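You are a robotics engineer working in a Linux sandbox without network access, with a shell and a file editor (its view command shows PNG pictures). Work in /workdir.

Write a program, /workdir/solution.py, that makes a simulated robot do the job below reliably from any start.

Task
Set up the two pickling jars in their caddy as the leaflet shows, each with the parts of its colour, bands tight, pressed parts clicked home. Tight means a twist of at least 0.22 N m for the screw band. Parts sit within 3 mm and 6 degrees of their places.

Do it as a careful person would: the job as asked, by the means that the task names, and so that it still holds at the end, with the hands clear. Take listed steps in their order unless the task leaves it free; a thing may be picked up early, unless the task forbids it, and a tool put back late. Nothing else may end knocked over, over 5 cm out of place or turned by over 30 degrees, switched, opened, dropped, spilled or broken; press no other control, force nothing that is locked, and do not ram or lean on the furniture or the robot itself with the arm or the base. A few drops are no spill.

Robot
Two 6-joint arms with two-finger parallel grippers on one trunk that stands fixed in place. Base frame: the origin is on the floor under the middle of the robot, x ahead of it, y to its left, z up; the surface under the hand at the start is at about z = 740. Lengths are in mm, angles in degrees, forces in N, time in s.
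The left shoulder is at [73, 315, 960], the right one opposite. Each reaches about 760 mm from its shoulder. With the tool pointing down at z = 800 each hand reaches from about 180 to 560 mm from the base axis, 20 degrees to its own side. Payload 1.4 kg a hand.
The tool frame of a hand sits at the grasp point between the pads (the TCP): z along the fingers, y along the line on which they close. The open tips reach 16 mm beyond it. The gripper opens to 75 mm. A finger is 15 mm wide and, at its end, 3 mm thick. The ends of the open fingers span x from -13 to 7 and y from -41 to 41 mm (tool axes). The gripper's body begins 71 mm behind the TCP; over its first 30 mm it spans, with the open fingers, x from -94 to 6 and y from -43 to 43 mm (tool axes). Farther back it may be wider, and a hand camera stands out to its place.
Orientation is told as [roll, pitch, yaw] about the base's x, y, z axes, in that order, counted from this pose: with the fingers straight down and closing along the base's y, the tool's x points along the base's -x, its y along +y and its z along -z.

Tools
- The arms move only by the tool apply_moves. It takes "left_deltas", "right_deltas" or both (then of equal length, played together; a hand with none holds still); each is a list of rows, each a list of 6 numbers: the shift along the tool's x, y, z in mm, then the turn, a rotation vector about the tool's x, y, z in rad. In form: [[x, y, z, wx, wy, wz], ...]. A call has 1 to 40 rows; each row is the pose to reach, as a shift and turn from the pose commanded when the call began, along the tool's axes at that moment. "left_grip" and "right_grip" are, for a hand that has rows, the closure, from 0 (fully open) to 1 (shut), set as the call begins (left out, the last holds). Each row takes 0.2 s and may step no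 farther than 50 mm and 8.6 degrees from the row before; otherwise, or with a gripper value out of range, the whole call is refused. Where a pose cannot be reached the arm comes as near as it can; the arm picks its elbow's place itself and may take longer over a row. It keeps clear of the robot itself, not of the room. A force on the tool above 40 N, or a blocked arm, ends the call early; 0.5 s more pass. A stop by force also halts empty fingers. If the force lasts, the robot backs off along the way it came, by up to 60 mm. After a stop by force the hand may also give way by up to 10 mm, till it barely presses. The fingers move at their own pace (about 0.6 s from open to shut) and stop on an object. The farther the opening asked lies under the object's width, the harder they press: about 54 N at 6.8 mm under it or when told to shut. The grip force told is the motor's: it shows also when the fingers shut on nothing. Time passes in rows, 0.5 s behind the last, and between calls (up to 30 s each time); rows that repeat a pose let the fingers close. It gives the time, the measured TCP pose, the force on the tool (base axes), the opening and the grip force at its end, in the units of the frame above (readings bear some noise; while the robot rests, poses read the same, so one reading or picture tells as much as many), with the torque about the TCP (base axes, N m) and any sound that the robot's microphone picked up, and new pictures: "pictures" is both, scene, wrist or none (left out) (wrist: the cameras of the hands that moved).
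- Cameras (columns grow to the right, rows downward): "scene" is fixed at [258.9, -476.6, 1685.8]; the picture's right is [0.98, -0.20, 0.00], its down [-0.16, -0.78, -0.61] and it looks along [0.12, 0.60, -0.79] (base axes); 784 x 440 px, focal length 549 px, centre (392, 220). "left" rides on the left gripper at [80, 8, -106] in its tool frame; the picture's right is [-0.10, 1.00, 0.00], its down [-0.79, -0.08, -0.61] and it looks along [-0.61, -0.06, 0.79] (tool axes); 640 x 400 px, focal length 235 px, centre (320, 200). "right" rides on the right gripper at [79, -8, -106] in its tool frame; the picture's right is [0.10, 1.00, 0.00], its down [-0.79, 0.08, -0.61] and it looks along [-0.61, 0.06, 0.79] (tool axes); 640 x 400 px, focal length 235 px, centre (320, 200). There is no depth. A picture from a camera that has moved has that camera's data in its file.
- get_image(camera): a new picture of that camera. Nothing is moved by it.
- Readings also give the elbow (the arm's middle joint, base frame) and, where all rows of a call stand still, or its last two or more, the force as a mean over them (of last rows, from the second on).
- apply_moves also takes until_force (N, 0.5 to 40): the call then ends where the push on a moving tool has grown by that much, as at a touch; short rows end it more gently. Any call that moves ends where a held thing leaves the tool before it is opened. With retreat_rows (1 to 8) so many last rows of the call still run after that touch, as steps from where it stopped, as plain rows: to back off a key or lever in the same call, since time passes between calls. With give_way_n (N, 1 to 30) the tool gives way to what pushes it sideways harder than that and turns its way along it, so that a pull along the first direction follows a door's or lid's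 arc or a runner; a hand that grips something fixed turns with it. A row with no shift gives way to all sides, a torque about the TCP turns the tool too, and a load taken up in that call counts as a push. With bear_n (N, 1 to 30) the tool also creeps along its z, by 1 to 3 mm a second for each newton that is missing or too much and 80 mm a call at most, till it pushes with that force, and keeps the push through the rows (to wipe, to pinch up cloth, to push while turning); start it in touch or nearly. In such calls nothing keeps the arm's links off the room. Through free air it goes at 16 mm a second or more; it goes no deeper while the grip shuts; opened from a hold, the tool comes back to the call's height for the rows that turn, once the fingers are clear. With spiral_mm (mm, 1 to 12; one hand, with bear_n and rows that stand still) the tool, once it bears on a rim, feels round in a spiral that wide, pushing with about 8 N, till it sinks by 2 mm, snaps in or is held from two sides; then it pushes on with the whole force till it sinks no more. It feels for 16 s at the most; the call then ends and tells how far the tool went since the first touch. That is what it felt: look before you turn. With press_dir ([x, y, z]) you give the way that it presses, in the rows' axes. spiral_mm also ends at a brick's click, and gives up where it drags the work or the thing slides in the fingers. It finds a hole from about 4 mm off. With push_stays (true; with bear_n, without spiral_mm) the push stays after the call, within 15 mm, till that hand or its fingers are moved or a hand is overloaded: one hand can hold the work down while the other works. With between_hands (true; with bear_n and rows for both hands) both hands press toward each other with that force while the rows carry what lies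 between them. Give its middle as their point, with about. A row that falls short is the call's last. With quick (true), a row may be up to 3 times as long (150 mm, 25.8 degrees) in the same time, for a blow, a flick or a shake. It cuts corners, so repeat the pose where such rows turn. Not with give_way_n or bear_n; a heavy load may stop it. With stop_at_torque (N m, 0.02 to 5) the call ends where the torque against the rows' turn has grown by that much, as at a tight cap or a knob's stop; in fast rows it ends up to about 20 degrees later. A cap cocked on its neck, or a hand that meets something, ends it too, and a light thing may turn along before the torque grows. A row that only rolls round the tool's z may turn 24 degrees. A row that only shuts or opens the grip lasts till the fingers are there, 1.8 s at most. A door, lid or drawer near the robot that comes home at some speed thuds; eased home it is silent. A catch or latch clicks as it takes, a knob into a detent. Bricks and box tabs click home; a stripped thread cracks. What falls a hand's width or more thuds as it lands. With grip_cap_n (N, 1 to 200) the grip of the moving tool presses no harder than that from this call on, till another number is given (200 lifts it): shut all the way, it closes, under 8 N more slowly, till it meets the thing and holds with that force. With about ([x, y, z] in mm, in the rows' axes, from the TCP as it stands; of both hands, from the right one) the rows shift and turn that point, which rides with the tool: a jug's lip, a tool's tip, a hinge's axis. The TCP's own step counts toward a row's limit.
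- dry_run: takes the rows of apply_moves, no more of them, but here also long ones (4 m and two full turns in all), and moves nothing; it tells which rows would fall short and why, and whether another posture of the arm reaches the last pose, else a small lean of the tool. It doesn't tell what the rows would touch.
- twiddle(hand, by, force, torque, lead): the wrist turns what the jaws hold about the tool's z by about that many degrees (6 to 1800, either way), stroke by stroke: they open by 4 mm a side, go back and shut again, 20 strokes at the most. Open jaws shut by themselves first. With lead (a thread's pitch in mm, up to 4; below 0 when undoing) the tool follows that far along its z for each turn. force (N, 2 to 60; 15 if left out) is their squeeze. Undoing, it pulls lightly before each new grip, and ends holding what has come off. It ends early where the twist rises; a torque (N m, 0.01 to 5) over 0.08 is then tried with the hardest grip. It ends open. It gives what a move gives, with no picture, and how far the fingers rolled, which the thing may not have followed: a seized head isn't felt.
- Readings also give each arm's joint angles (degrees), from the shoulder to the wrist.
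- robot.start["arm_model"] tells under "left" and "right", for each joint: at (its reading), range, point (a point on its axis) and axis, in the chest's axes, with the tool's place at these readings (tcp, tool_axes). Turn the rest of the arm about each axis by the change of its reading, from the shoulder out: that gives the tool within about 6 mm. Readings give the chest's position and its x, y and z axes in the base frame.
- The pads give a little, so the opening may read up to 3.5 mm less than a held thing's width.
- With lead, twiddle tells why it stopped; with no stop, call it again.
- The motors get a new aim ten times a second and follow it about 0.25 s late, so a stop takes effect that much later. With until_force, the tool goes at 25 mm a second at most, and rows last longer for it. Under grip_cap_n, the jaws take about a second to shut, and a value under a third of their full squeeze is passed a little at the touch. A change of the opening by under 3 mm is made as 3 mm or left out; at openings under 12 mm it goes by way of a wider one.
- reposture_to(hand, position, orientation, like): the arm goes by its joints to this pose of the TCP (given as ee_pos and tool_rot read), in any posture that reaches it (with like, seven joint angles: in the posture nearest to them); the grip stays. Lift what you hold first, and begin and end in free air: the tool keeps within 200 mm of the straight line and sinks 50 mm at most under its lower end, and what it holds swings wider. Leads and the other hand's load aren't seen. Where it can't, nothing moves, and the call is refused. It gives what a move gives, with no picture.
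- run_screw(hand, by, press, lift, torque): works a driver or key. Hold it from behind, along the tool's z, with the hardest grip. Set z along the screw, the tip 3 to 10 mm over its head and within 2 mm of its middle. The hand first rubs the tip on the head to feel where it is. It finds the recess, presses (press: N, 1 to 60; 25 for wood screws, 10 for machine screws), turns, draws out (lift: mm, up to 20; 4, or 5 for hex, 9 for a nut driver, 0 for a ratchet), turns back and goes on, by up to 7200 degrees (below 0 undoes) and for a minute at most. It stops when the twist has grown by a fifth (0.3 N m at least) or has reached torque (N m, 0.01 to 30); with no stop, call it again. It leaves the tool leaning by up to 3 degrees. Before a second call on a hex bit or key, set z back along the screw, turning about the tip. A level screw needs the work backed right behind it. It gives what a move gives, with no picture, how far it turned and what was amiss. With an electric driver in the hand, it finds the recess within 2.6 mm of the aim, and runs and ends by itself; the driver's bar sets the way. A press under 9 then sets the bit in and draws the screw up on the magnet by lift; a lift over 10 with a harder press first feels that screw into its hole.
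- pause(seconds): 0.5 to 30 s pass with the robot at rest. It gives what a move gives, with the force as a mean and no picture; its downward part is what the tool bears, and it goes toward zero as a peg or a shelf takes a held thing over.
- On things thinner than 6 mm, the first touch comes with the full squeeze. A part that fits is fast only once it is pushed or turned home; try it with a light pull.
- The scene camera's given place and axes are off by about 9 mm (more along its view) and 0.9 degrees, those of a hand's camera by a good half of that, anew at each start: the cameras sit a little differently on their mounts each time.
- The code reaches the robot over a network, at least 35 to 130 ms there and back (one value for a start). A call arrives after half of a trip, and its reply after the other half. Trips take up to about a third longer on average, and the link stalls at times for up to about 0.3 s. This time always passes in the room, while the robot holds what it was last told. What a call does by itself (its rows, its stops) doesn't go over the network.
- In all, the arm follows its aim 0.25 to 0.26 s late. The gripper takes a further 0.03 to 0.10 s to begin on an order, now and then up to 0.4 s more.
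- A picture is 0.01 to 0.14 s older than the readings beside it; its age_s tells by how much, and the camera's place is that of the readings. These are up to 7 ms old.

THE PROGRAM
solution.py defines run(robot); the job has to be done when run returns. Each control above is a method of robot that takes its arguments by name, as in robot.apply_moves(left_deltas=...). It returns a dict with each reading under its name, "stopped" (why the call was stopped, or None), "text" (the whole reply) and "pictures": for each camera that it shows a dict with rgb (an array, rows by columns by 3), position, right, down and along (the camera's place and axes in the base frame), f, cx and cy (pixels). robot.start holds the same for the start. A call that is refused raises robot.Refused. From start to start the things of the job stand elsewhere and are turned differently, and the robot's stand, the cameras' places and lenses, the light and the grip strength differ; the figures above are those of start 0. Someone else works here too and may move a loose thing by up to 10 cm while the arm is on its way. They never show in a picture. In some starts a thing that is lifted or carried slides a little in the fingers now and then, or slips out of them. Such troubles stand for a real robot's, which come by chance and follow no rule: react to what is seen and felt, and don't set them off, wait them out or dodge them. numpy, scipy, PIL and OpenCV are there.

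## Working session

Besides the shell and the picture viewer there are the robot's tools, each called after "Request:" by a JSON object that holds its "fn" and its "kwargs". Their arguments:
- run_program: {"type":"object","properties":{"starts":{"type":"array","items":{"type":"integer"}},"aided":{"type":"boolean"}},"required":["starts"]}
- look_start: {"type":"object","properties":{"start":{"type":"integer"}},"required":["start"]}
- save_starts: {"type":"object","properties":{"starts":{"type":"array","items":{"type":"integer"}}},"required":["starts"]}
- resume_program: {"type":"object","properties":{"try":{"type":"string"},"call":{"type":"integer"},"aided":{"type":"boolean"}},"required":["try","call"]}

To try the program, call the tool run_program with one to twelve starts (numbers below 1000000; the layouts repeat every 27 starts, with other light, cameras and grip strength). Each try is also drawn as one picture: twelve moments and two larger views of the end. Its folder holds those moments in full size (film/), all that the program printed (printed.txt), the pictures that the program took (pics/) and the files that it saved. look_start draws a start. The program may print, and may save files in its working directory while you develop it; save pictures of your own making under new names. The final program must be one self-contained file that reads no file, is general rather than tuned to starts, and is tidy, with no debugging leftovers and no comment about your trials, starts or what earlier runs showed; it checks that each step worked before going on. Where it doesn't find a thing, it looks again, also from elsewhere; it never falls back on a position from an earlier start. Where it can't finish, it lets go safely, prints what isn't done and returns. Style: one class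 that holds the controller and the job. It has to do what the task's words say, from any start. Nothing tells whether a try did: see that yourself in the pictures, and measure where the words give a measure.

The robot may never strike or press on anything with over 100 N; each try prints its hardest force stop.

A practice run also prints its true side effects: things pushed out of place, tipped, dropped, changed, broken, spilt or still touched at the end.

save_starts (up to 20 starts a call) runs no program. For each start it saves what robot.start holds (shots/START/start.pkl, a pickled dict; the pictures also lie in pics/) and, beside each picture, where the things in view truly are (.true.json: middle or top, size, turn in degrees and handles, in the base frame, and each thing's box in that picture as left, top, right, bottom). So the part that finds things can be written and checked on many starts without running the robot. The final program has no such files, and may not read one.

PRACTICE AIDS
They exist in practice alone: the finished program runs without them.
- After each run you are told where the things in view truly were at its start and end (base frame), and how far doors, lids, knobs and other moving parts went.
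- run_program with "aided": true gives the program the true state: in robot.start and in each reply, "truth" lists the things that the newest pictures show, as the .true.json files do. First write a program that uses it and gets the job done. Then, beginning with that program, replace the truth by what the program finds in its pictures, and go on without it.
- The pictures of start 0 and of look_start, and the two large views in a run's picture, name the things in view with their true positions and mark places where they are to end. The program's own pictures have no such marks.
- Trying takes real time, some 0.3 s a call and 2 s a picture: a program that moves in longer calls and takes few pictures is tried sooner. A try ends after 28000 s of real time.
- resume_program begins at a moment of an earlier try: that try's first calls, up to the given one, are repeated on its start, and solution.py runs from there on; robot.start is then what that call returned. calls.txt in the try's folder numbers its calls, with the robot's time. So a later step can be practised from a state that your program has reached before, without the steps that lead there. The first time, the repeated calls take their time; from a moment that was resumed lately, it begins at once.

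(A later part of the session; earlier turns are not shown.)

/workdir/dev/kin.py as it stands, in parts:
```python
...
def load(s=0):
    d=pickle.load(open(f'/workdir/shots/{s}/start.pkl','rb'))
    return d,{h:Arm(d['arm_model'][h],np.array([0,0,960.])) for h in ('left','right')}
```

```bash
cd /workdir/dev; cat ex.py close.py arm3.py arm1.py cal1.py geo.json; rm -f ../v/f_005*; cat ../shots/0/pics/*scene*.true.json | head -50
```

```text
import numpy as np, pickle, json
from kin import *
np.set_printoptions(precision=1,suppress=True,linewidth=200)
class C:
    def __init__(s,robot):
        s.r=robot; s.last=robot.start; s.log=[]
        s.arm=load(0)[1]
        s.cmd={h:s.pose(h) for h in ('left','right')}
    def pose(s,h): return np.array(s.last[h+'_ee_pos']),rpy(s.last[h+'_tool_rot'])
    def q(s,h): return np.array(s.last[h+'_joint angles'])[[0,1,3,4,5,6]]
    def rec(s,rep,tag=''):
        s.last=rep
        s.log.append((tag,{k:v for k,v in rep.items()}))
        return rep
    def save(s): pickle.dump(s.log,open('log.pkl','wb'))
    def show(s,h,tag=''):
        L=s.last
        extra=[l for l in L['text'].split('\n') if not any(l.startswith(a) for a in ('t:','left_','right_','chest','left joints','right joints'))]
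        print(tag,'t',L['t'],'p',np.array(L[h+'_ee_pos']),'r',np.array(L[h+'_tool_rot']),'F',np.array(L.get(h+'_mean force',L[h+'_ft_force'])),'M',L[h+'_moment'],'w',L[h+'_gripper_width'],L[h+'_grasp_force'],'q',s.q(h),L['stopped'],extra)
    def move(s,h,p,R,step=30,hold=2,tag='',grip=None,sync=False,**kw):
        p0,Ra=s.cmd[h]; p=np.array(p,float)
        if R is None: R=Ra
        d=Ra.T@(p-p0); w=Rot.from_matrix(Ra.T@R).as_rotvec()
        n=int(max(1,np.ceil(np.linalg.norm(d)/step),np.ceil(np.degrees(np.linalg.norm(w))/6)))
        rows=[list(map(float,np.r_[d,w]*(i+1)/n)) for i in range(n)]
        rows+= [rows[-1]]*hold
        if grip is not None: kw[h+'_grip']=grip
        s.rec(s.r.apply_moves(**{h+'_deltas':rows},**kw),tag)
        s.cmd[h]=(p,R)
        if s.last['stopped'] or 'out of reach' in s.last['text'] or sync: s.cmd[h]=s.pose(h)
        s.show(h,f'{tag} cmd {p} {torpy(R)}')
        return s.last
    def rel(s,h,d,**kw): return s.move(h,s.cmd[h][0]+np.array(d,float),None,**kw)
CAM={'left':np.array([80,8,-106.]),'right':np.array([79,-8,-106.])}
def lookpose(h,target,az,el,dist,off=17):
    """camera at dist from target, looking toward azimuth az, downwards by el; target lies off deg from tool z"""
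    a,e=np.radians(az),np.radians(el)
    d=np.array([np.cos(a)*np.cos(e),np.sin(a)*np.cos(e),-np.sin(e)])
    R=rpy([0,-(90-el-off),az])
    return np.array(target)-dist*d-R@CAM[h],R
from ba import *
import ba as B
T,O,intr=pickle.load(open('ba.pkl','rb')); A=load(0)[1]
exec(open('arm1.py').read().split('for run in')[0].split('A=load(0)[1]')[1])
PAR={'left':dict(o=[0.33,-0.3,0.05,1.05,1.25,2.41],m=[-2.76,-1.39,0.31],r=[0.05,-0.54,0],T=[5.11,0.87,-2.31],c=[0,0.04,0.03,0.16,0.1,0],B=[0,-0.33,0],t=[0,0,0,0.19,0.16,0]),
'right':dict(o=[-0.23,0.64,0.61,4.87,-1.05,-0.53],m=[2.52,4.26,2.71],r=[-0.24,-0.22,-0.21],T=[20.58,-3.38,-4.03],c=[0,0.04,-0.21,0.71,-0.42,0],B=[-0.25,-0.95,0],t=[0,0,0,0.51,0.23,0])}
def truetool(h,q):
    x={k:np.array(v) for k,v in PAR[h].items()}; arm=A[h]; tau=grav(arm,q)
    p1,R1=arm.fk(q+x['o']+x['c']*tau+x['t']*np.tanh(tau/.1)); Rb=rv(np.radians(x['B']))
    return Rb@(p1-arm.pt[0])+arm.pt[0]+x['T'],Rb@R1,x
def truecam(h,q,v):
    p1,R1,x=truetool(h,q); p0,Ra=A[h].fk(q)
    v.p=p1+R1@Ra.T@(v.p-p0)+R1@x['m']; v.R=R1@rv(np.radians(x['r']))@Ra.T@v.R; v.tool=(p1,R1)
def qof(r,h): return np.array(r[h+'_joint angles'])[[0,1,3,4,5,6]]
if __name__=='__main__':
    setshape(T); L=pickle.load(open('/workdir/runs/006_start0/log.pkl','rb')); V=[]
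    for i,(tag,r) in enumerate(L):
        if tag.startswith('['):
            h=list(r['pictures'])[0]; v=view(r['pictures'][h]); truecam(h,qof(r,h),v); v.mask=handmask(h); v.cam='start0'+h; v.close=True; v.i=i
            refine(v,T,(3,3,2)); V.append(v)
    ims=[]
    for v in V:
        es=[edges_of(v,T,t,5) for t in T]; im=draw(v,[e for e in es if len(e.idx)],4)[::-1,::-1]
        ims.append(im)
    sel={16:(260,240),22:(230,235),25:(260,230),28:(245,245),40:(255,225),34:(240,225)}
    W=[im[4*sel[v.i][1]:,4*sel[v.i][0]:][:560,:680] for v,im in zip(V,ims) if v.i in sel]
    cv2.imwrite('/workdir/v/a.png',np.vstack([np.hstack(W[:3]),np.hstack(W[3:])])[...,::-1])
    pickle.dump(V,open('closeV.pkl','wb'))
import pickle,sys
from kin import *
np.set_printoptions(precision=2,suppress=True,linewidth=200)
T,O,intr=pickle.load(open('ba.pkl','rb')); A=load(0)[1]
exec(open('arm1.py').read().split('for run in')[0].split('A=load(0)[1]')[1])
SL=dict(o=(0,6,4),m=(6,9,4),r=(9,12,.6),c=(12,18,1),b=(18,24,.5),g=(24,30,2),B=(30,33,1),T=(33,36,30),t=(36,42,.5))
for run in ('005_start0','005_start27'):
  L=pickle.load(open(f'/workdir/runs/{run}/log.pkl','rb'))
  for h in ('left','right'):
    D=[o for o in O if o['run']==run and o['h']==h and o['H'][0,0]>1]; arm=A[h]
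    for o in D:
        o['tau']=grav(arm,o['q']); qp=np.array(L[max(o['i']-1,0)][1][h+'_joint angles'])[[0,1,3,4,5,6]]; o['dir']=np.clip((o['q']-qp)/.5,-1,1)
        o['L']=np.linalg.cholesky(np.linalg.inv(np.linalg.inv(o['H'])*4+np.diag([.2**2]*3+[.001**2]*3)))
    def err(x,o):
        dq=x[:6]+x[12:18]*o['tau']+x[18:24]*o['dir']+x[24:30]*np.radians(o['q']-[0,20,90,60,90,0])+x[36:42]*np.tanh(o['tau']/0.1)
        p0,Ra=arm.fk(o['q']); p1,R1=arm.fk(o['q']+dq)
        Rb=rv(np.radians(x[30:33])); p1=Rb@(p1-arm.pt[0])+arm.pt[0]+x[33:36]; R1=Rb@R1
        dR=R1@Ra.T
        p=p1+dR@(o['p0']-p0)+R1@x[6:9]; R=R1@rv(np.radians(x[9:12]))@Ra.T@o['R0']
        return np.r_[o['p']-p,Rot.from_matrix(o['R']@R.T).as_rotvec()]
    for mode in ('omrT','omrTb','omrTbc','omrTbcB','omrTbcBgt'):
        idx=np.concatenate([np.arange(*SL[k][:2]) for k in mode]); sg=np.concatenate([np.full(SL[k][1]-SL[k][0],SL[k][2]) for k in mode])
        x=np.zeros(42); f=lambda x:np.concatenate([o['L'].T@err(x,o) for o in D])
        for it in range(4):
            r=f(x); J=np.array([(f(x+1e-3*np.eye(42)[i])-r)/1e-3 for i in idx]).T
            w=np.ones(len(r)) if it<2 else np.repeat(1/(1+(r.reshape(-1,6)**2).mean(1)/4),6)
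            x[idx]-=np.linalg.solve(J.T@(J*w[:,None])+np.diag(1/sg**2),J.T@(w*r)+x[idx]/sg**2)
        E=np.array([err(x,o) for o in D])*[1,1,1,57.3,57.3,57.3]
        print(run[4:],h,mode,'rms',np.sqrt((E**2).mean(0)),*[f'{k}{x[SL[k][0]:SL[k][1]]}' for k in mode])
import pickle,sys
from kin import *
from scipy.optimize import least_squares
np.set_printoptions(precision=2,suppress=True,linewidth=200)
T,O,intr=pickle.load(open('ba.pkl','rb')); A=load(0)[1]
def grav(arm,q):
    p,R,P,X=arm.fk(q,True)
    cm=[(P[1]+P[2])/2,(P[2]+P[3])/2,(P[3]+P[4])/2,P[5],p+R@[-44,0,-100]]; ms=[1.4,1.0,.45,.4,.7]
    return np.array([sum(m*np.cross(c-P[j],[0,0,-9.81e-3])@X[j] for k,(m,c) in enumerate(zip(ms,cm)) if k+1>=j) for j in range(6)])
for run in ('005_start0','005_start27'):
  L=pickle.load(open(f'/workdir/runs/{run}/log.pkl','rb'))
  for h in ('left','right'):
    D=[o for o in O if o['run']==run and o['h']==h and o['H'][0,0]>1]; arm=A[h]
    for o in D:
        o['tau']=grav(arm,o['q']); qp=np.array(L[max(o['i']-1,0)][1][h+'_joint angles'])[[0,1,3,4,5,6]]; o['dir']=np.sign(o['q']-qp)
        o['L']=np.linalg.cholesky(np.linalg.inv(np.linalg.inv(o['H'])*4+np.diag([.2**2]*3+[.001**2]*3)))
    def err(x,o,mode):
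        dq=x[:6]+(x[12:18]*o['tau'] if 'c' in mode else 0)+(x[18:24]*o['dir'] if 'b' in mode else 0)+(x[24:30]*np.tanh(o['tau']/0.05) if 'g' in mode else 0)
        p0,Ra=arm.fk(o['q']); p1,R1=arm.fk(o['q']+dq); dR=R1@Ra.T
        p=p1+dR@(o['p0']-p0)+R1@x[6:9]; R=R1@rv(np.radians(x[9:12]))@Ra.T@o['R0']
        return np.r_[o['p']-p,Rot.from_matrix(o['R']@R.T).as_rotvec()]
    for mode in ('','c','cb','cbg'):
        r=least_squares(lambda x:np.r_[np.concatenate([o['L'].T@err(x,o,mode) for o in D]),x[:6]/3,x[6:9]/4,x[9:12]/.6,x[12:]/1],np.zeros(30),loss='soft_l1')
        E=np.array([err(r.x,o,mode) for o in D])*[1,1,1,57.3,57.3,57.3]
        print(run,h,len(D),mode,'rms',np.sqrt((E**2).mean(0)),'off',r.x[:6],'mount',r.x[6:12]); 
        if mode: print('      comp',r.x[12:18],'back',r.x[18:24],'g',r.x[24:])
    if run=='005_start0' and h=='left': print(np.array([o['tau'] for o in D]).min(0),np.array([o['tau'] for o in D]).max(0))
    if run=='005_start0' and h=='left':
        for o,e in zip(D,E): print(o['i'],o['q'],o['dir'],e)
import sys,pickle,copy
from vis import *
from kin import *
from scipy.optimize import least_squares
np.set_printoptions(precision=2,suppress=True,linewidth=200)
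S=shapes(NS(**G0))
def world0():
    T=[]
    def add(k,x,y,yaw=0,z=740,name=None): T.append(NS(kind=k,shape=S[k],p=np.array([x,y,z],float),R=rv([0,0,np.radians(yaw)]),name=name))
    add('caddy',471,171,-91); add('jar',686,474,-69,name='c'); add('jar',558,-9,159)
    add('weight',525,356);add('weight',303,-118);add('lid',357,602,name='p');add('lid',443,-283,name='o');add('bell',546,430);add('bell',315,64)
    add('tamper',274,202,z=751);add('holder',274,202);add('band',314,306);add('band',443,-15);add('grommet',594,525,name='p');add('grommet',345,233,name='o');add('cap',304,416,name='p')
    return T
def gmask(v):
    m=(np.exp(v.l)<75)&(np.abs(v.a-0.1)<0.2); m[:150]=0
    m=cv2.morphologyEx(m.astype(np.uint8),cv2.MORPH_OPEN,np.ones((3,3)))
    n,lab=cv2.connectedComponents(m); return lab
def handmask(h):
    m=np.zeros((400,640),np.uint8)
    P=np.array([(160,0),(440,0),(445,40),(500,105),(385,232),(372,226),(372,82),(315,82),(315,115),(245,118),(260,242),(245,242),(106,100),(165,40)]) if h=='left' else np.array([(490,0),(205,0),(205,45),(153,92),(262,222),(275,218),(275,68),(338,68),(338,102),(410,105),(385,232),(402,232),(544,87),(490,35)])
    cv2.fillPoly(m,[np.array([639,399])-P],1); return cv2.dilate(m,np.ones((13,13)))
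def refine(v,T,its=(3,2.5,2,1.5)):
    for rng in its:
        es=[e for e in (edges_of(v,T,t) for t in T if t.kind!='jar') if len(e.idx)>6]
        for e in es: match(v,e,rng)
        solve(v,es)
    return es
def solve(v,es):
    W=np.vstack([e.X@e.th.R.T+e.th.p for e in es]); hit=np.vstack([e.hit for e in es]); n=np.vstack([e.n for e in es]); w=np.concatenate([e.w for e in es])
    p0,Ra=v.p.copy(),v.R.copy()
    def res(x):
        v.p=p0+x[:3]; v.R=rv(x[3:]/300)@Ra
        return np.r_[w*((proj(v,W)-hit)*n).sum(1),x/20]
    r=least_squares(res,np.zeros(6),loss='cauchy',f_scale=0.6); rr=res(r.x)
    v.rms=np.sqrt(np.mean(np.minimum(rr[:-6][w>0.5]**2,4))); v.n=(w>.5).sum(); v.H=r.jac.T@r.jac
def initial(v,T,rot0):
    # search the camera's rotation by colour overlap
    best=None; Ra=v.R.copy()
    pts=np.array([t.p+[0,0,10] for t in T if t.kind in('lid','grommet','cap','weight','bell')]+[T[0].p+T[0].R@[x,y,34] for x in(-115,0,115) for y in (-45,45)])
    out=np.array([T[0].p+T[0].R@[x,y,z] for x,y,z in[(-140,0,17),(140,0,17),(-80,-70,0),(80,-70,0),(-80,75,34),(80,75,34)]])
    m=cv2.GaussianBlur(np.clip((v.a-0.03)/0.08,0,1).astype(np.float32),(0,0),3); m[v.mask>0]=0.3
    g=np.radians(np.arange(-7,7.1,1.))
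    for a in g:
        for b in g:
            for c in g[4:-4:2]:
                v.R=Ra@rv([a,b,c]); 
                def f(P):
                    uv=proj(v,P); ok=(uv[:,0]>0)&(uv[:,0]<639)&(uv[:,1]>0)&(uv[:,1]<399)
                    return np.where(ok,sample(m,uv[None])[0],0.3).sum()
                sc=f(pts)-f(out)-np.linalg.norm(np.array([a,b,c])-rot0)*8
                if best is None or sc>best[0]: best=(sc,v.R)
    v.R=best[1]
def fitpic(P,h,T,rot0):
    v=view(P); v.mask=handmask(h); v.p0,v.R0=v.p.copy(),v.R.copy()
    initial(v,T,rot0)
    for R in (12,6,3):
        es=[e for e in (edges_of(v,T,t) for t in T if t.kind!='jar') if len(e.idx)>12]
        if not es: return None,None
        for e in es:
            sh,sc=coarse(v,e,R); match(v,e,2,sh)
        solve(v,es)
    es=refine(v,T)
    return v,es
if __name__=='__main__':
    run=sys.argv[1]; L=pickle.load(open(f'/workdir/runs/{run}/log.pkl','rb')); T=world0(); out=[]
    for i,(tag,r) in enumerate(L):
        for h in ('left','right'):
            if h in r.get('pictures',{}) and f'{h}_ee_pos' in r:
                v,es=fitpic(r['pictures'][h],h,T,np.zeros(3))
                if v is None: continue
                dr=np.degrees(Rot.from_matrix(v.R0.T@v.R).as_rotvec())
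                print(i,h,'dp',v.p-v.p0,'dr(cam)',dr,'rms %.2f'%v.rms,v.n,len(es))
                cv2.imwrite(f'/workdir/v/f_{run}_{i}_{h}.png',draw(v,es,2)[::-1,::-1,::-1])
                out.append(dict(i=i,h=h,p=v.p,R=v.R,p0=v.p0,R0=v.R0,H=v.H,rms=v.rms,n=v.n,ne=len(es),q=np.array(r[h+'_joint angles'])[[0,1,3,4,5,6]],tp=np.array(r[h+'_ee_pos']),tR=rpy(r[h+'_tool_rot'])))
    pickle.dump(out,open(f'/workdir/dev/poses_{run}.pkl','wb'))
{"lid_pr": 21.0380950348022, "lid_z0": 5.435446087660617, "lid_z1": 7.317808197532522, "lid_br": 11.909476990122554, "lid_hr": 8.436783572754182, "lid_cr": 7.907940157472621, "w_r0": 18.789537997081755, "w_z0": 1.9593971575610305, "w_z1": 8.719434553685137, "w_kr": 6.780448656166639, "w_z2": 25.561402068499728, "c_r": 19.460640987597856, "c_z": 12.437755559130888, "g_r0": 5.381454562861538, "g_r1": 6.9637954495294805, "g_z": 8.791178232690568, "g_hr": 4.694454013227797, "b_z": 28.811440540069732, "s_r": 29.036020498638905, "s_z": 12.693368553295551, "s_r1": 28.07068483656129, "s_hr": 20.27241450362011, "a_sr": 3.4435694099159972, "a_z0": 13.016559040564369, "a_r0": 7.319729999436819, "a_z1": 18.311579972815323, "a_z2": 21.927894222432222, "a_tr": 4.072902471958867, "a_z3": 49.3295292360827, "t_z0": 31.870139089318318, "t_z1": 45.82810450083622, "t_r1": 6.895984274868837, "t_z2": 69.7244642265725, "t_z3": 80.65206998011793, "t_r2": 10.955870030494635, "t_z4": 97.93051202131704, "t_r3": 7.096902355415222, "h_r0": 23.96126861058693, "h_z0": 10.94587341951633, "h_r1": 17.602582683268363, "h_z1": 39.57338653291433, "h_hr": 11.502384610240648, "k_a": 24.073117354137473, "k_b": 24.04726281552592, "k_z": 21.509603032901587, "k_hr": 3.9227967169212983, "d_hr": 10.387683564820426, "d_hy": -0.1345878746609347, "d_z0": 10.06544993062691, "d_ch": 2.059261625992873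, "d_a": 29.913336447722262, "d_x": 68.11796981488692, "d_y": -0.1761042299483809, "d_ta": 28.386677550706608, "d_tb": 6.870526783852843, "d_ty": -43.74507905691911, "j_cr": 4.103251054150846, "j_z0": 5.770425869556142, "j_z1": 75.93897245744301, "j_a": 25.461732435123945}{"time_s": 0.0, "things": [{"name": "jar caddy", "centre": [471.0, 171.0, 757.0], "size": [250.0, 110.0, 34.0], "yaw": -91.0, "tilt": 0, "foot_top_z": [740.0, 774.0], "box": [390, 187, 469, 298]}, {"name": "cabbage jar", "centre": [686.0, 474.0, 791.0], "size": [58.0, 58.0, 102.0], "yaw": -69.0, "tilt": 0, "foot_top_z": [740.0, 842.0], "box": [466, 97, 499, 144]}, {"name": "pickle weight", "centre": [525.0, 356.0, 754.0], "size": [40.0, 40.0, 28.0], "yaw": -32.0, "tilt": 0, "foot_top_z": [740.0, 767.0], "box": [421, 168, 438, 184]}, {"name": "purple jar lid", "centre": [357.0, 602.0, 749.0], "size": [50.0, 50.0, 18.0], "yaw": 151.0, "tilt": 0, "foot_top_z": [740.0, 758.0], "box": [334, 109, 353, 123]}, {"name": "float bell", "centre": [546.0, 430.0, 755.0], "size": [22.0, 22.0, 30.0], "yaw": -39.0, "tilt": 0, "foot_top_z": [740.0, 770.0], "box": [426, 143, 436, 158]}, {"name": "carrot jar", "centre": [558.0, -9.0, 791.0], "size": [58.0, 58.0, 102.0], "yaw": 159.0, "tilt": 0, "foot_top_z": [740.0, 842.0], "box": [476, 272, 514, 325]}, {"name": "pickle weight", "centre": [303.0, -118.0, 754.0], "size": [40.0, 40.0, 28.0], "yaw": 119.0, "tilt": 0, "foot_top_z": [740.0, 767.0], "box": [362, 377, 384, 400]}, {"name": "orange jar lid", "centre": [443.0, -283.0, 749.0], "size": [50.0, 50.0, 18.0], "yaw": -164.0, "tilt": 0, "foot_top_z": [740.0, 758.0]}, {"name": "float bell", "centre": [315.0, 64.0, 755.0], "size": [22.0, 22.0, 30.0], "yaw": -138.0, "tilt": 0, "foot_top_z": [740.0, 770.0], "box": [356, 288, 368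, 305]}, {"name": "wooden tamper", "centre": [274.0, 202.0, 803.0], "size": [22.0, 22.0, 104.0], "yaw": -104.0, "tilt": 0, "foot_top_z": [751.0, 855.0], "box": [322, 211, 336, 244]}, {"name": "screw band", "centre": [314.0, 306.0, 747.0], "size": [58.0, 58.0, 15.0], "yaw": -11.0, "tilt": 0, "foot_top_z": [740.0, 755.0], "box": [330, 194, 357, 218]}, {"name": "purple grommet", "centre": [594.0, 525.0, 748.0], "size": [22.0, 22.0, 17.0], "yaw": 140.0, "tilt": 0, "foot_top_z": [740.0, 757.0], "box": [436, 118, 445, 128]}, {"name": "purple airlock", "centre": [579.0, 216.0, 756.0], "size": [33.0, 33.0, 60.0], "yaw": -100.0, "tilt": 90, "foot_top_z": [740.0, 773.0], "box": [460, 202, 478, 227]}, {"name": "purple dust cap", "centre": [304.0, 416.0, 747.0], "size": [39.0, 39.0, 14.0], "yaw": -21.0, "tilt": 0, "foot_top_z": [740.0, 754.0], "box": [324, 163, 341, 179]}, {"name": "screw band", "centre": [443.0, -15.0, 747.0], "size": [58.0, 58.0, 15.0], "yaw": 176.0, "tilt": 0, "foot_top_z": [740.0, 755.0], "box": [420, 307, 451, 338]}, {"name": "orange grommet", "centre": [345.0, 233.0, 748.0], "size": [22.0, 22.0, 17.0], "yaw": 28.0, "tilt": 0, "foot_top_z": [740.0, 757.0], "box": [358, 222, 368, 233]}]}
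```

View /workdir/start0/pics/000_scene.png

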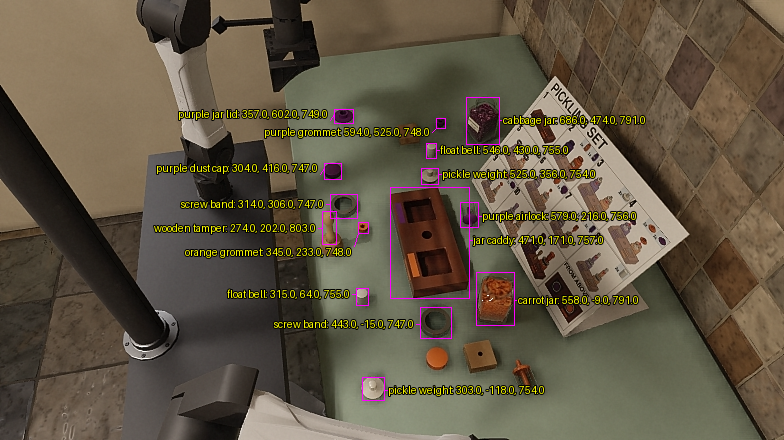

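```bash
cd /workdir/dev; cat ba.py | head -40; python - <<'E'
import pickle,cv2,numpy as np
L=pickle.load(open('/workdir/runs/006_start0/log.pkl','rb'))
W=[]
for i,(tag,r) in enumerate(L):
    if tag.startswith('['):
        h=list(r['pictures'])[0]; im=r['pictures'][h]['rgb'][::-1,::-1]
        c=cv2.resize(im[190:400,200:440],None,fx=2,fy=2,interpolation=cv2.INTER_CUBIC); cv2.putText(c,str(i),(5,20),0,.7,(255,255,0),2); W.append(c)
while len(W)%4: W.append(W[0]*0)
cv2.imwrite('/workdir/v/a.png',np.vstack([np.hstack(W[i:i+4]) for i in range(0,len(W),4)])[...,::-1])
E
```

```text
import sys,pickle,json,os
from cal1 import *
import scipy.sparse as sp, scipy.sparse.linalg as spl
G=dict(G0)
if os.path.exists('geo.json'): G.update(json.load(open('geo.json')))
PRE=dict(lid='lid_',weight='w_',cap='c_',grommet='g_',bell='b_',band='s_',airlock='a_',tamper='t_',holder='h_',block='k_',caddy='d_',jar='j_')
def world():
    T=world0()
    for t in T: t.sig=np.array([.3,.3,1e-3,1e-5,1e-5,0.005 if t.kind in('caddy','jar') else 1e-5])
    def add(k,p,R,sig): T.append(NS(kind=k,p=np.array(p,float),R=R,sig=np.array(sig),name=None))
    add('cap',[418,-92,740],np.eye(3),[9,9,1e-3,1e-5,1e-5,1e-5])
    add('block',[492,-106,740],rv([0,0,0.]),[9,9,1e-3,1e-5,1e-5,1]); add('block',[490,482,740],rv([0,0,-0.]),[9,9,1e-3,1e-5,1e-5,1])
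    for c,d in (([579,216,756.5],-100+180),([570,-153,756.5],92+180)):
        R=rv([0,0,np.radians(d)])@rv([0,np.pi/2,0]); add('airlock',np.array(c)-30*R[:,2],R,[1,1,.1,.01,.01,.02])
    for t in T: t.p00,t.R00=t.p.copy(),t.R.copy()
    return T
def setshape(T):
    S=shapes(NS(**G))
    for t in T: t.shape=S[t.kind]
def ba(V,T,rng,intr,shape=True):
    keys=list(G); setshape(T); S1={}
    for k in keys:
        g=dict(G); g[k]+=.01; S1[k]=shapes(NS(**g))
    nI=4*len(intr); oT=len(keys)+nI; oV=oT+6*len(T); N=oV+6*len(V)
    H=np.zeros((N,N)); b=np.zeros(N); tot=[]
    for iv,v in enumerate(V):
        I=intr[v.cam]; v.f,v.k1,v.c=I[0],I[1],I[2:].copy(); v.es=[]
        for it,t in enumerate(T):
            if np.linalg.norm(t.p-v.p)>(600 if t.kind=='caddy' else 450) or (v.close and t.name=='c'): continue
            e=edges_of(v,T,t)
            if len(e.idx)<8: continue
            match(v,e,rng); v.es.append(e)
            W=e.X@t.R.T+t.p; uv=proj(v,W); r=((uv-e.hit)*e.n).sum(1)
            D=np.stack([((proj(v,W+.01*a)-uv)*e.n).sum(1)/.01 for a in np.eye(3)],1)
            cols=[];J=[]
            if shape:
              for ik,k in enumerate(keys):
                if k.startswith(PRE[t.kind]):
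                    X1=outline(S1[k][t.kind],e.eye,e.step,t.shape)[0][e.idx]; J.append((D*((X1-e.X)@t.R.T)).sum(1)/.01); cols.append(ik)
            u=(uv-v.c)/v.f; o=len(keys)+4*list(intr).index(v.cam)
```

View /workdir/v/a.png

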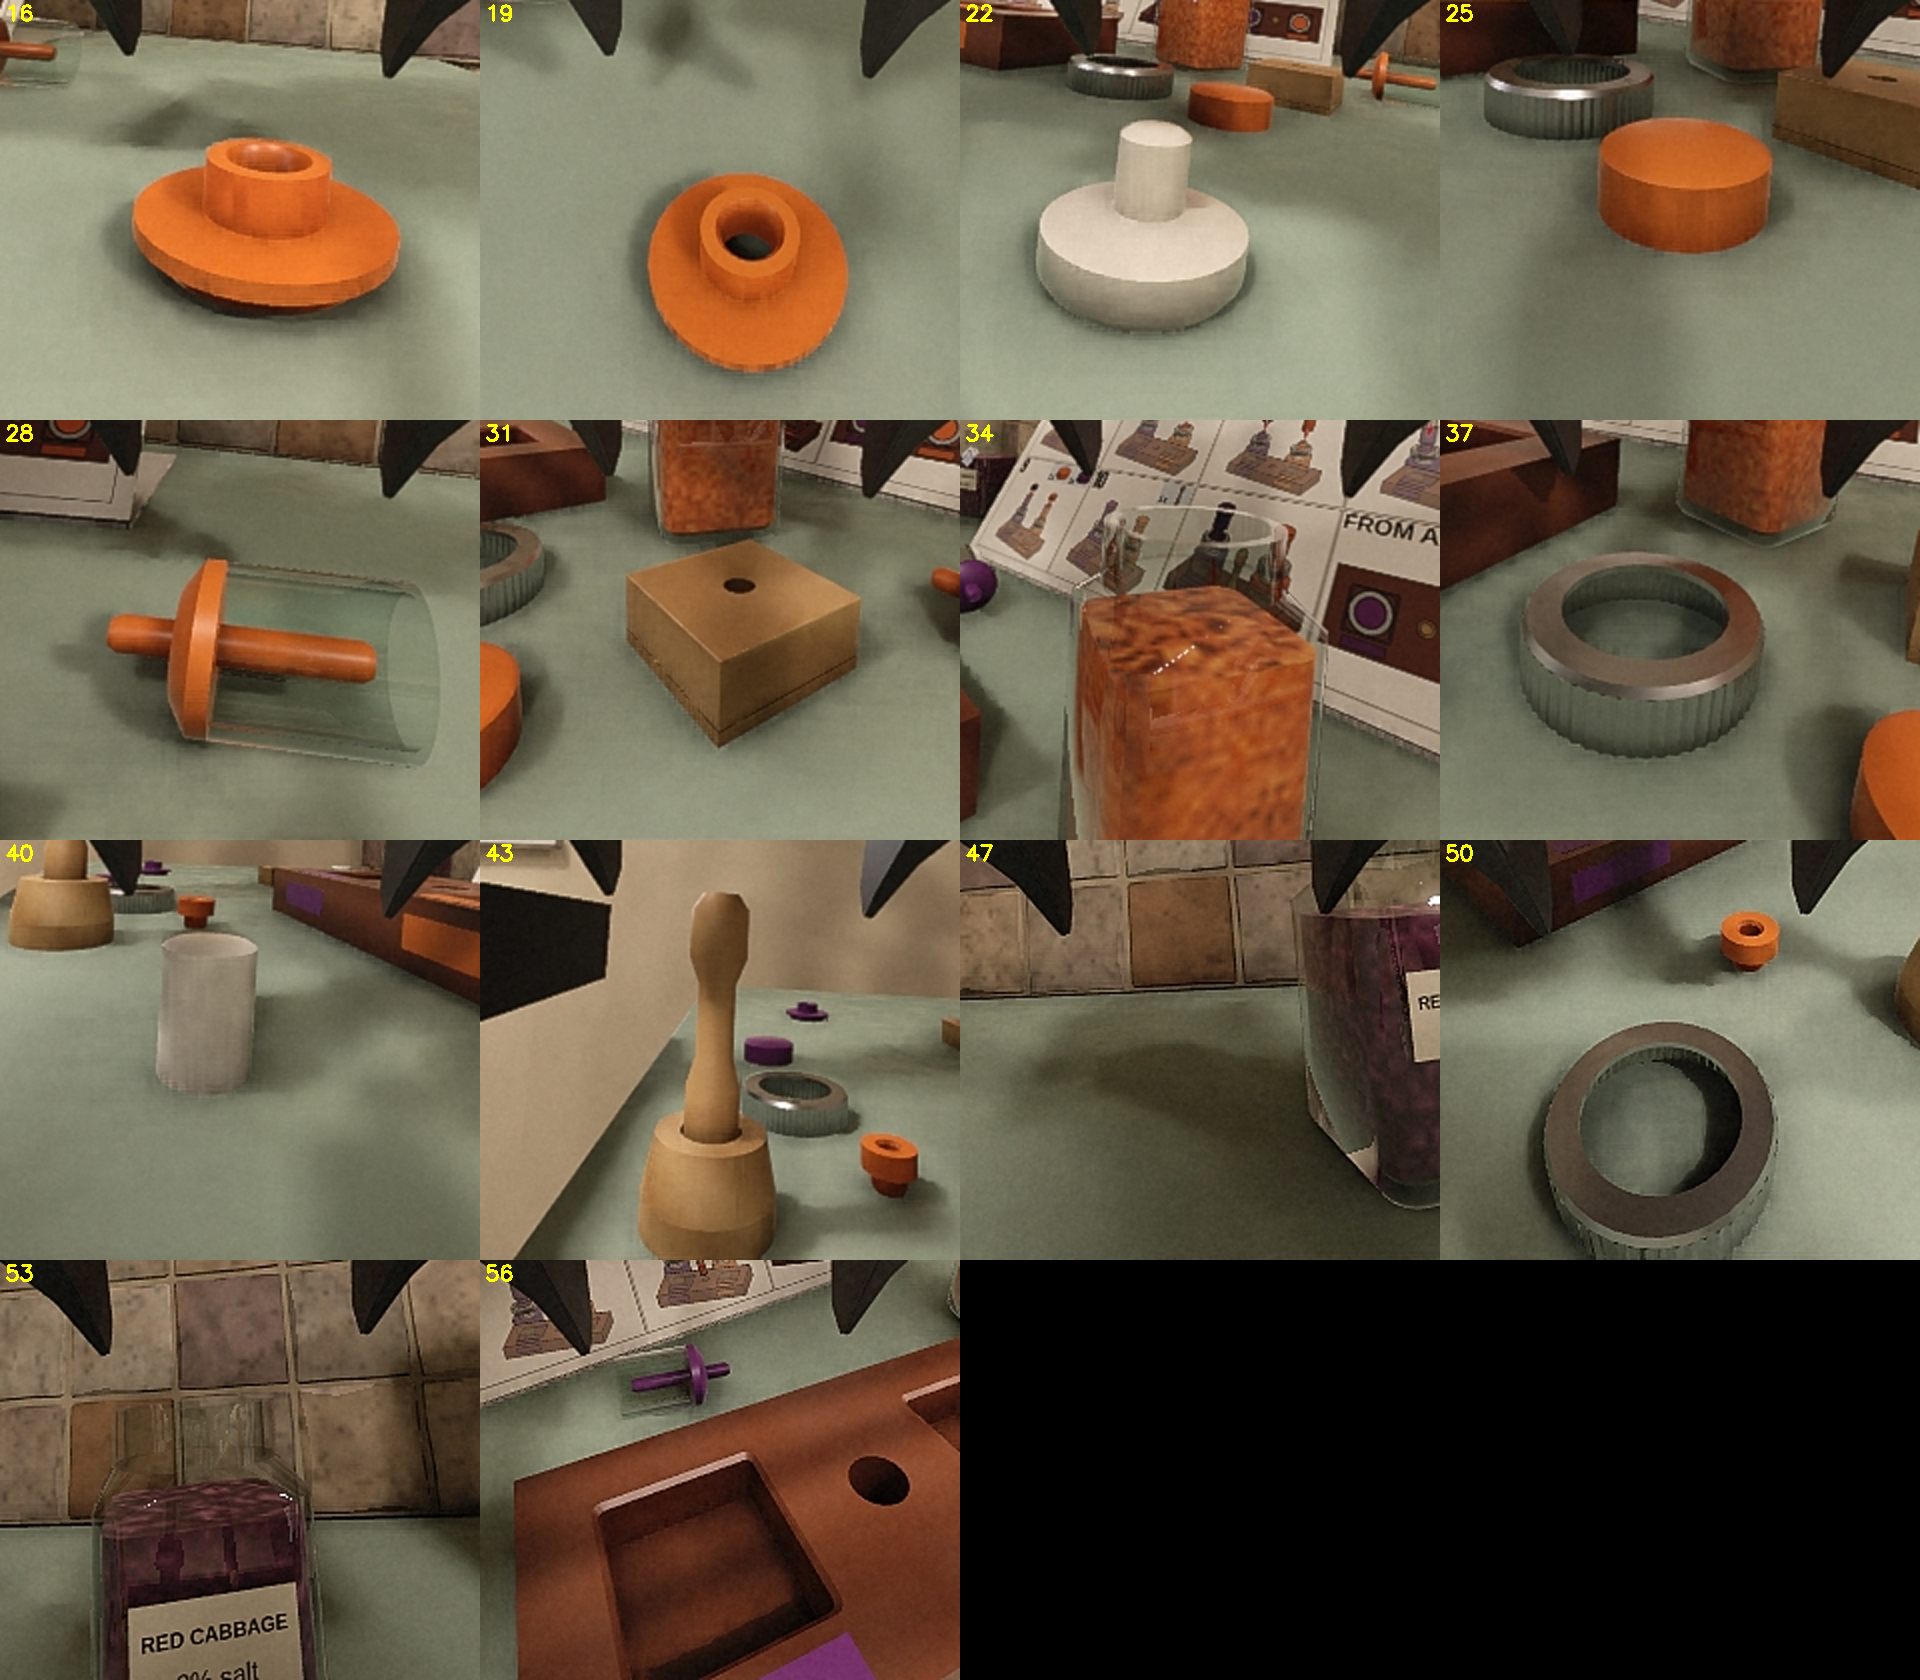

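```bash
cd /workdir/dev; ls ../runs/006_start0; cat ../runs/006_start0/calls.txt | sed -n 44,52p; python - <<'E'
import pickle,cv2,numpy as np
L=pickle.load(open('/workdir/runs/006_start0/log.pkl','rb'))
W=[]
for i in (47,53,34,56):
    tag,r=L[i]; h=list(r['pictures'])[0]; im=r['pictures'][h]['rgb'][::-1,::-1]; print(tag,r[h+'_ee_pos'],r[h+'_tool_rot'],r['stopped'])
    W.append(cv2.resize(im,None,fx=1.5,fy=1.5,interpolation=cv2.INTER_CUBIC))
cv2.imwrite('/workdir/v/a.png',np.vstack([np.hstack(W[i:i+2]) for i in range(0,len(W),2)])[...,::-1])
E
```

```text
calls.txt
film
film.png
log.pkl
pics
printed.txt
solution.py
44 94.7 s apply_moves
45 96.5 s apply_moves
46 101.1 s apply_moves
47 104.7 s apply_moves
48 106.5 s apply_moves
49 108.3 s apply_moves
50 112.1 s apply_moves
51 113.9 s apply_moves
52 115.7 s apply_moves
[594, 525, 748] [654.0, 536.7, 832.3] [2.6, -57.4, 8.3] None
[686, 474, 800] [664.4, 459.9, 877.8] [1.1, -65.5, 8.5] None
[558, -9, 815] [559.2, 2.2, 886.0] [-0.4, -55.6, 40.5] None
[471, 240, 774] [489.4, 225.3, 858.0] [0.0, -25.6, -20.0] None
```

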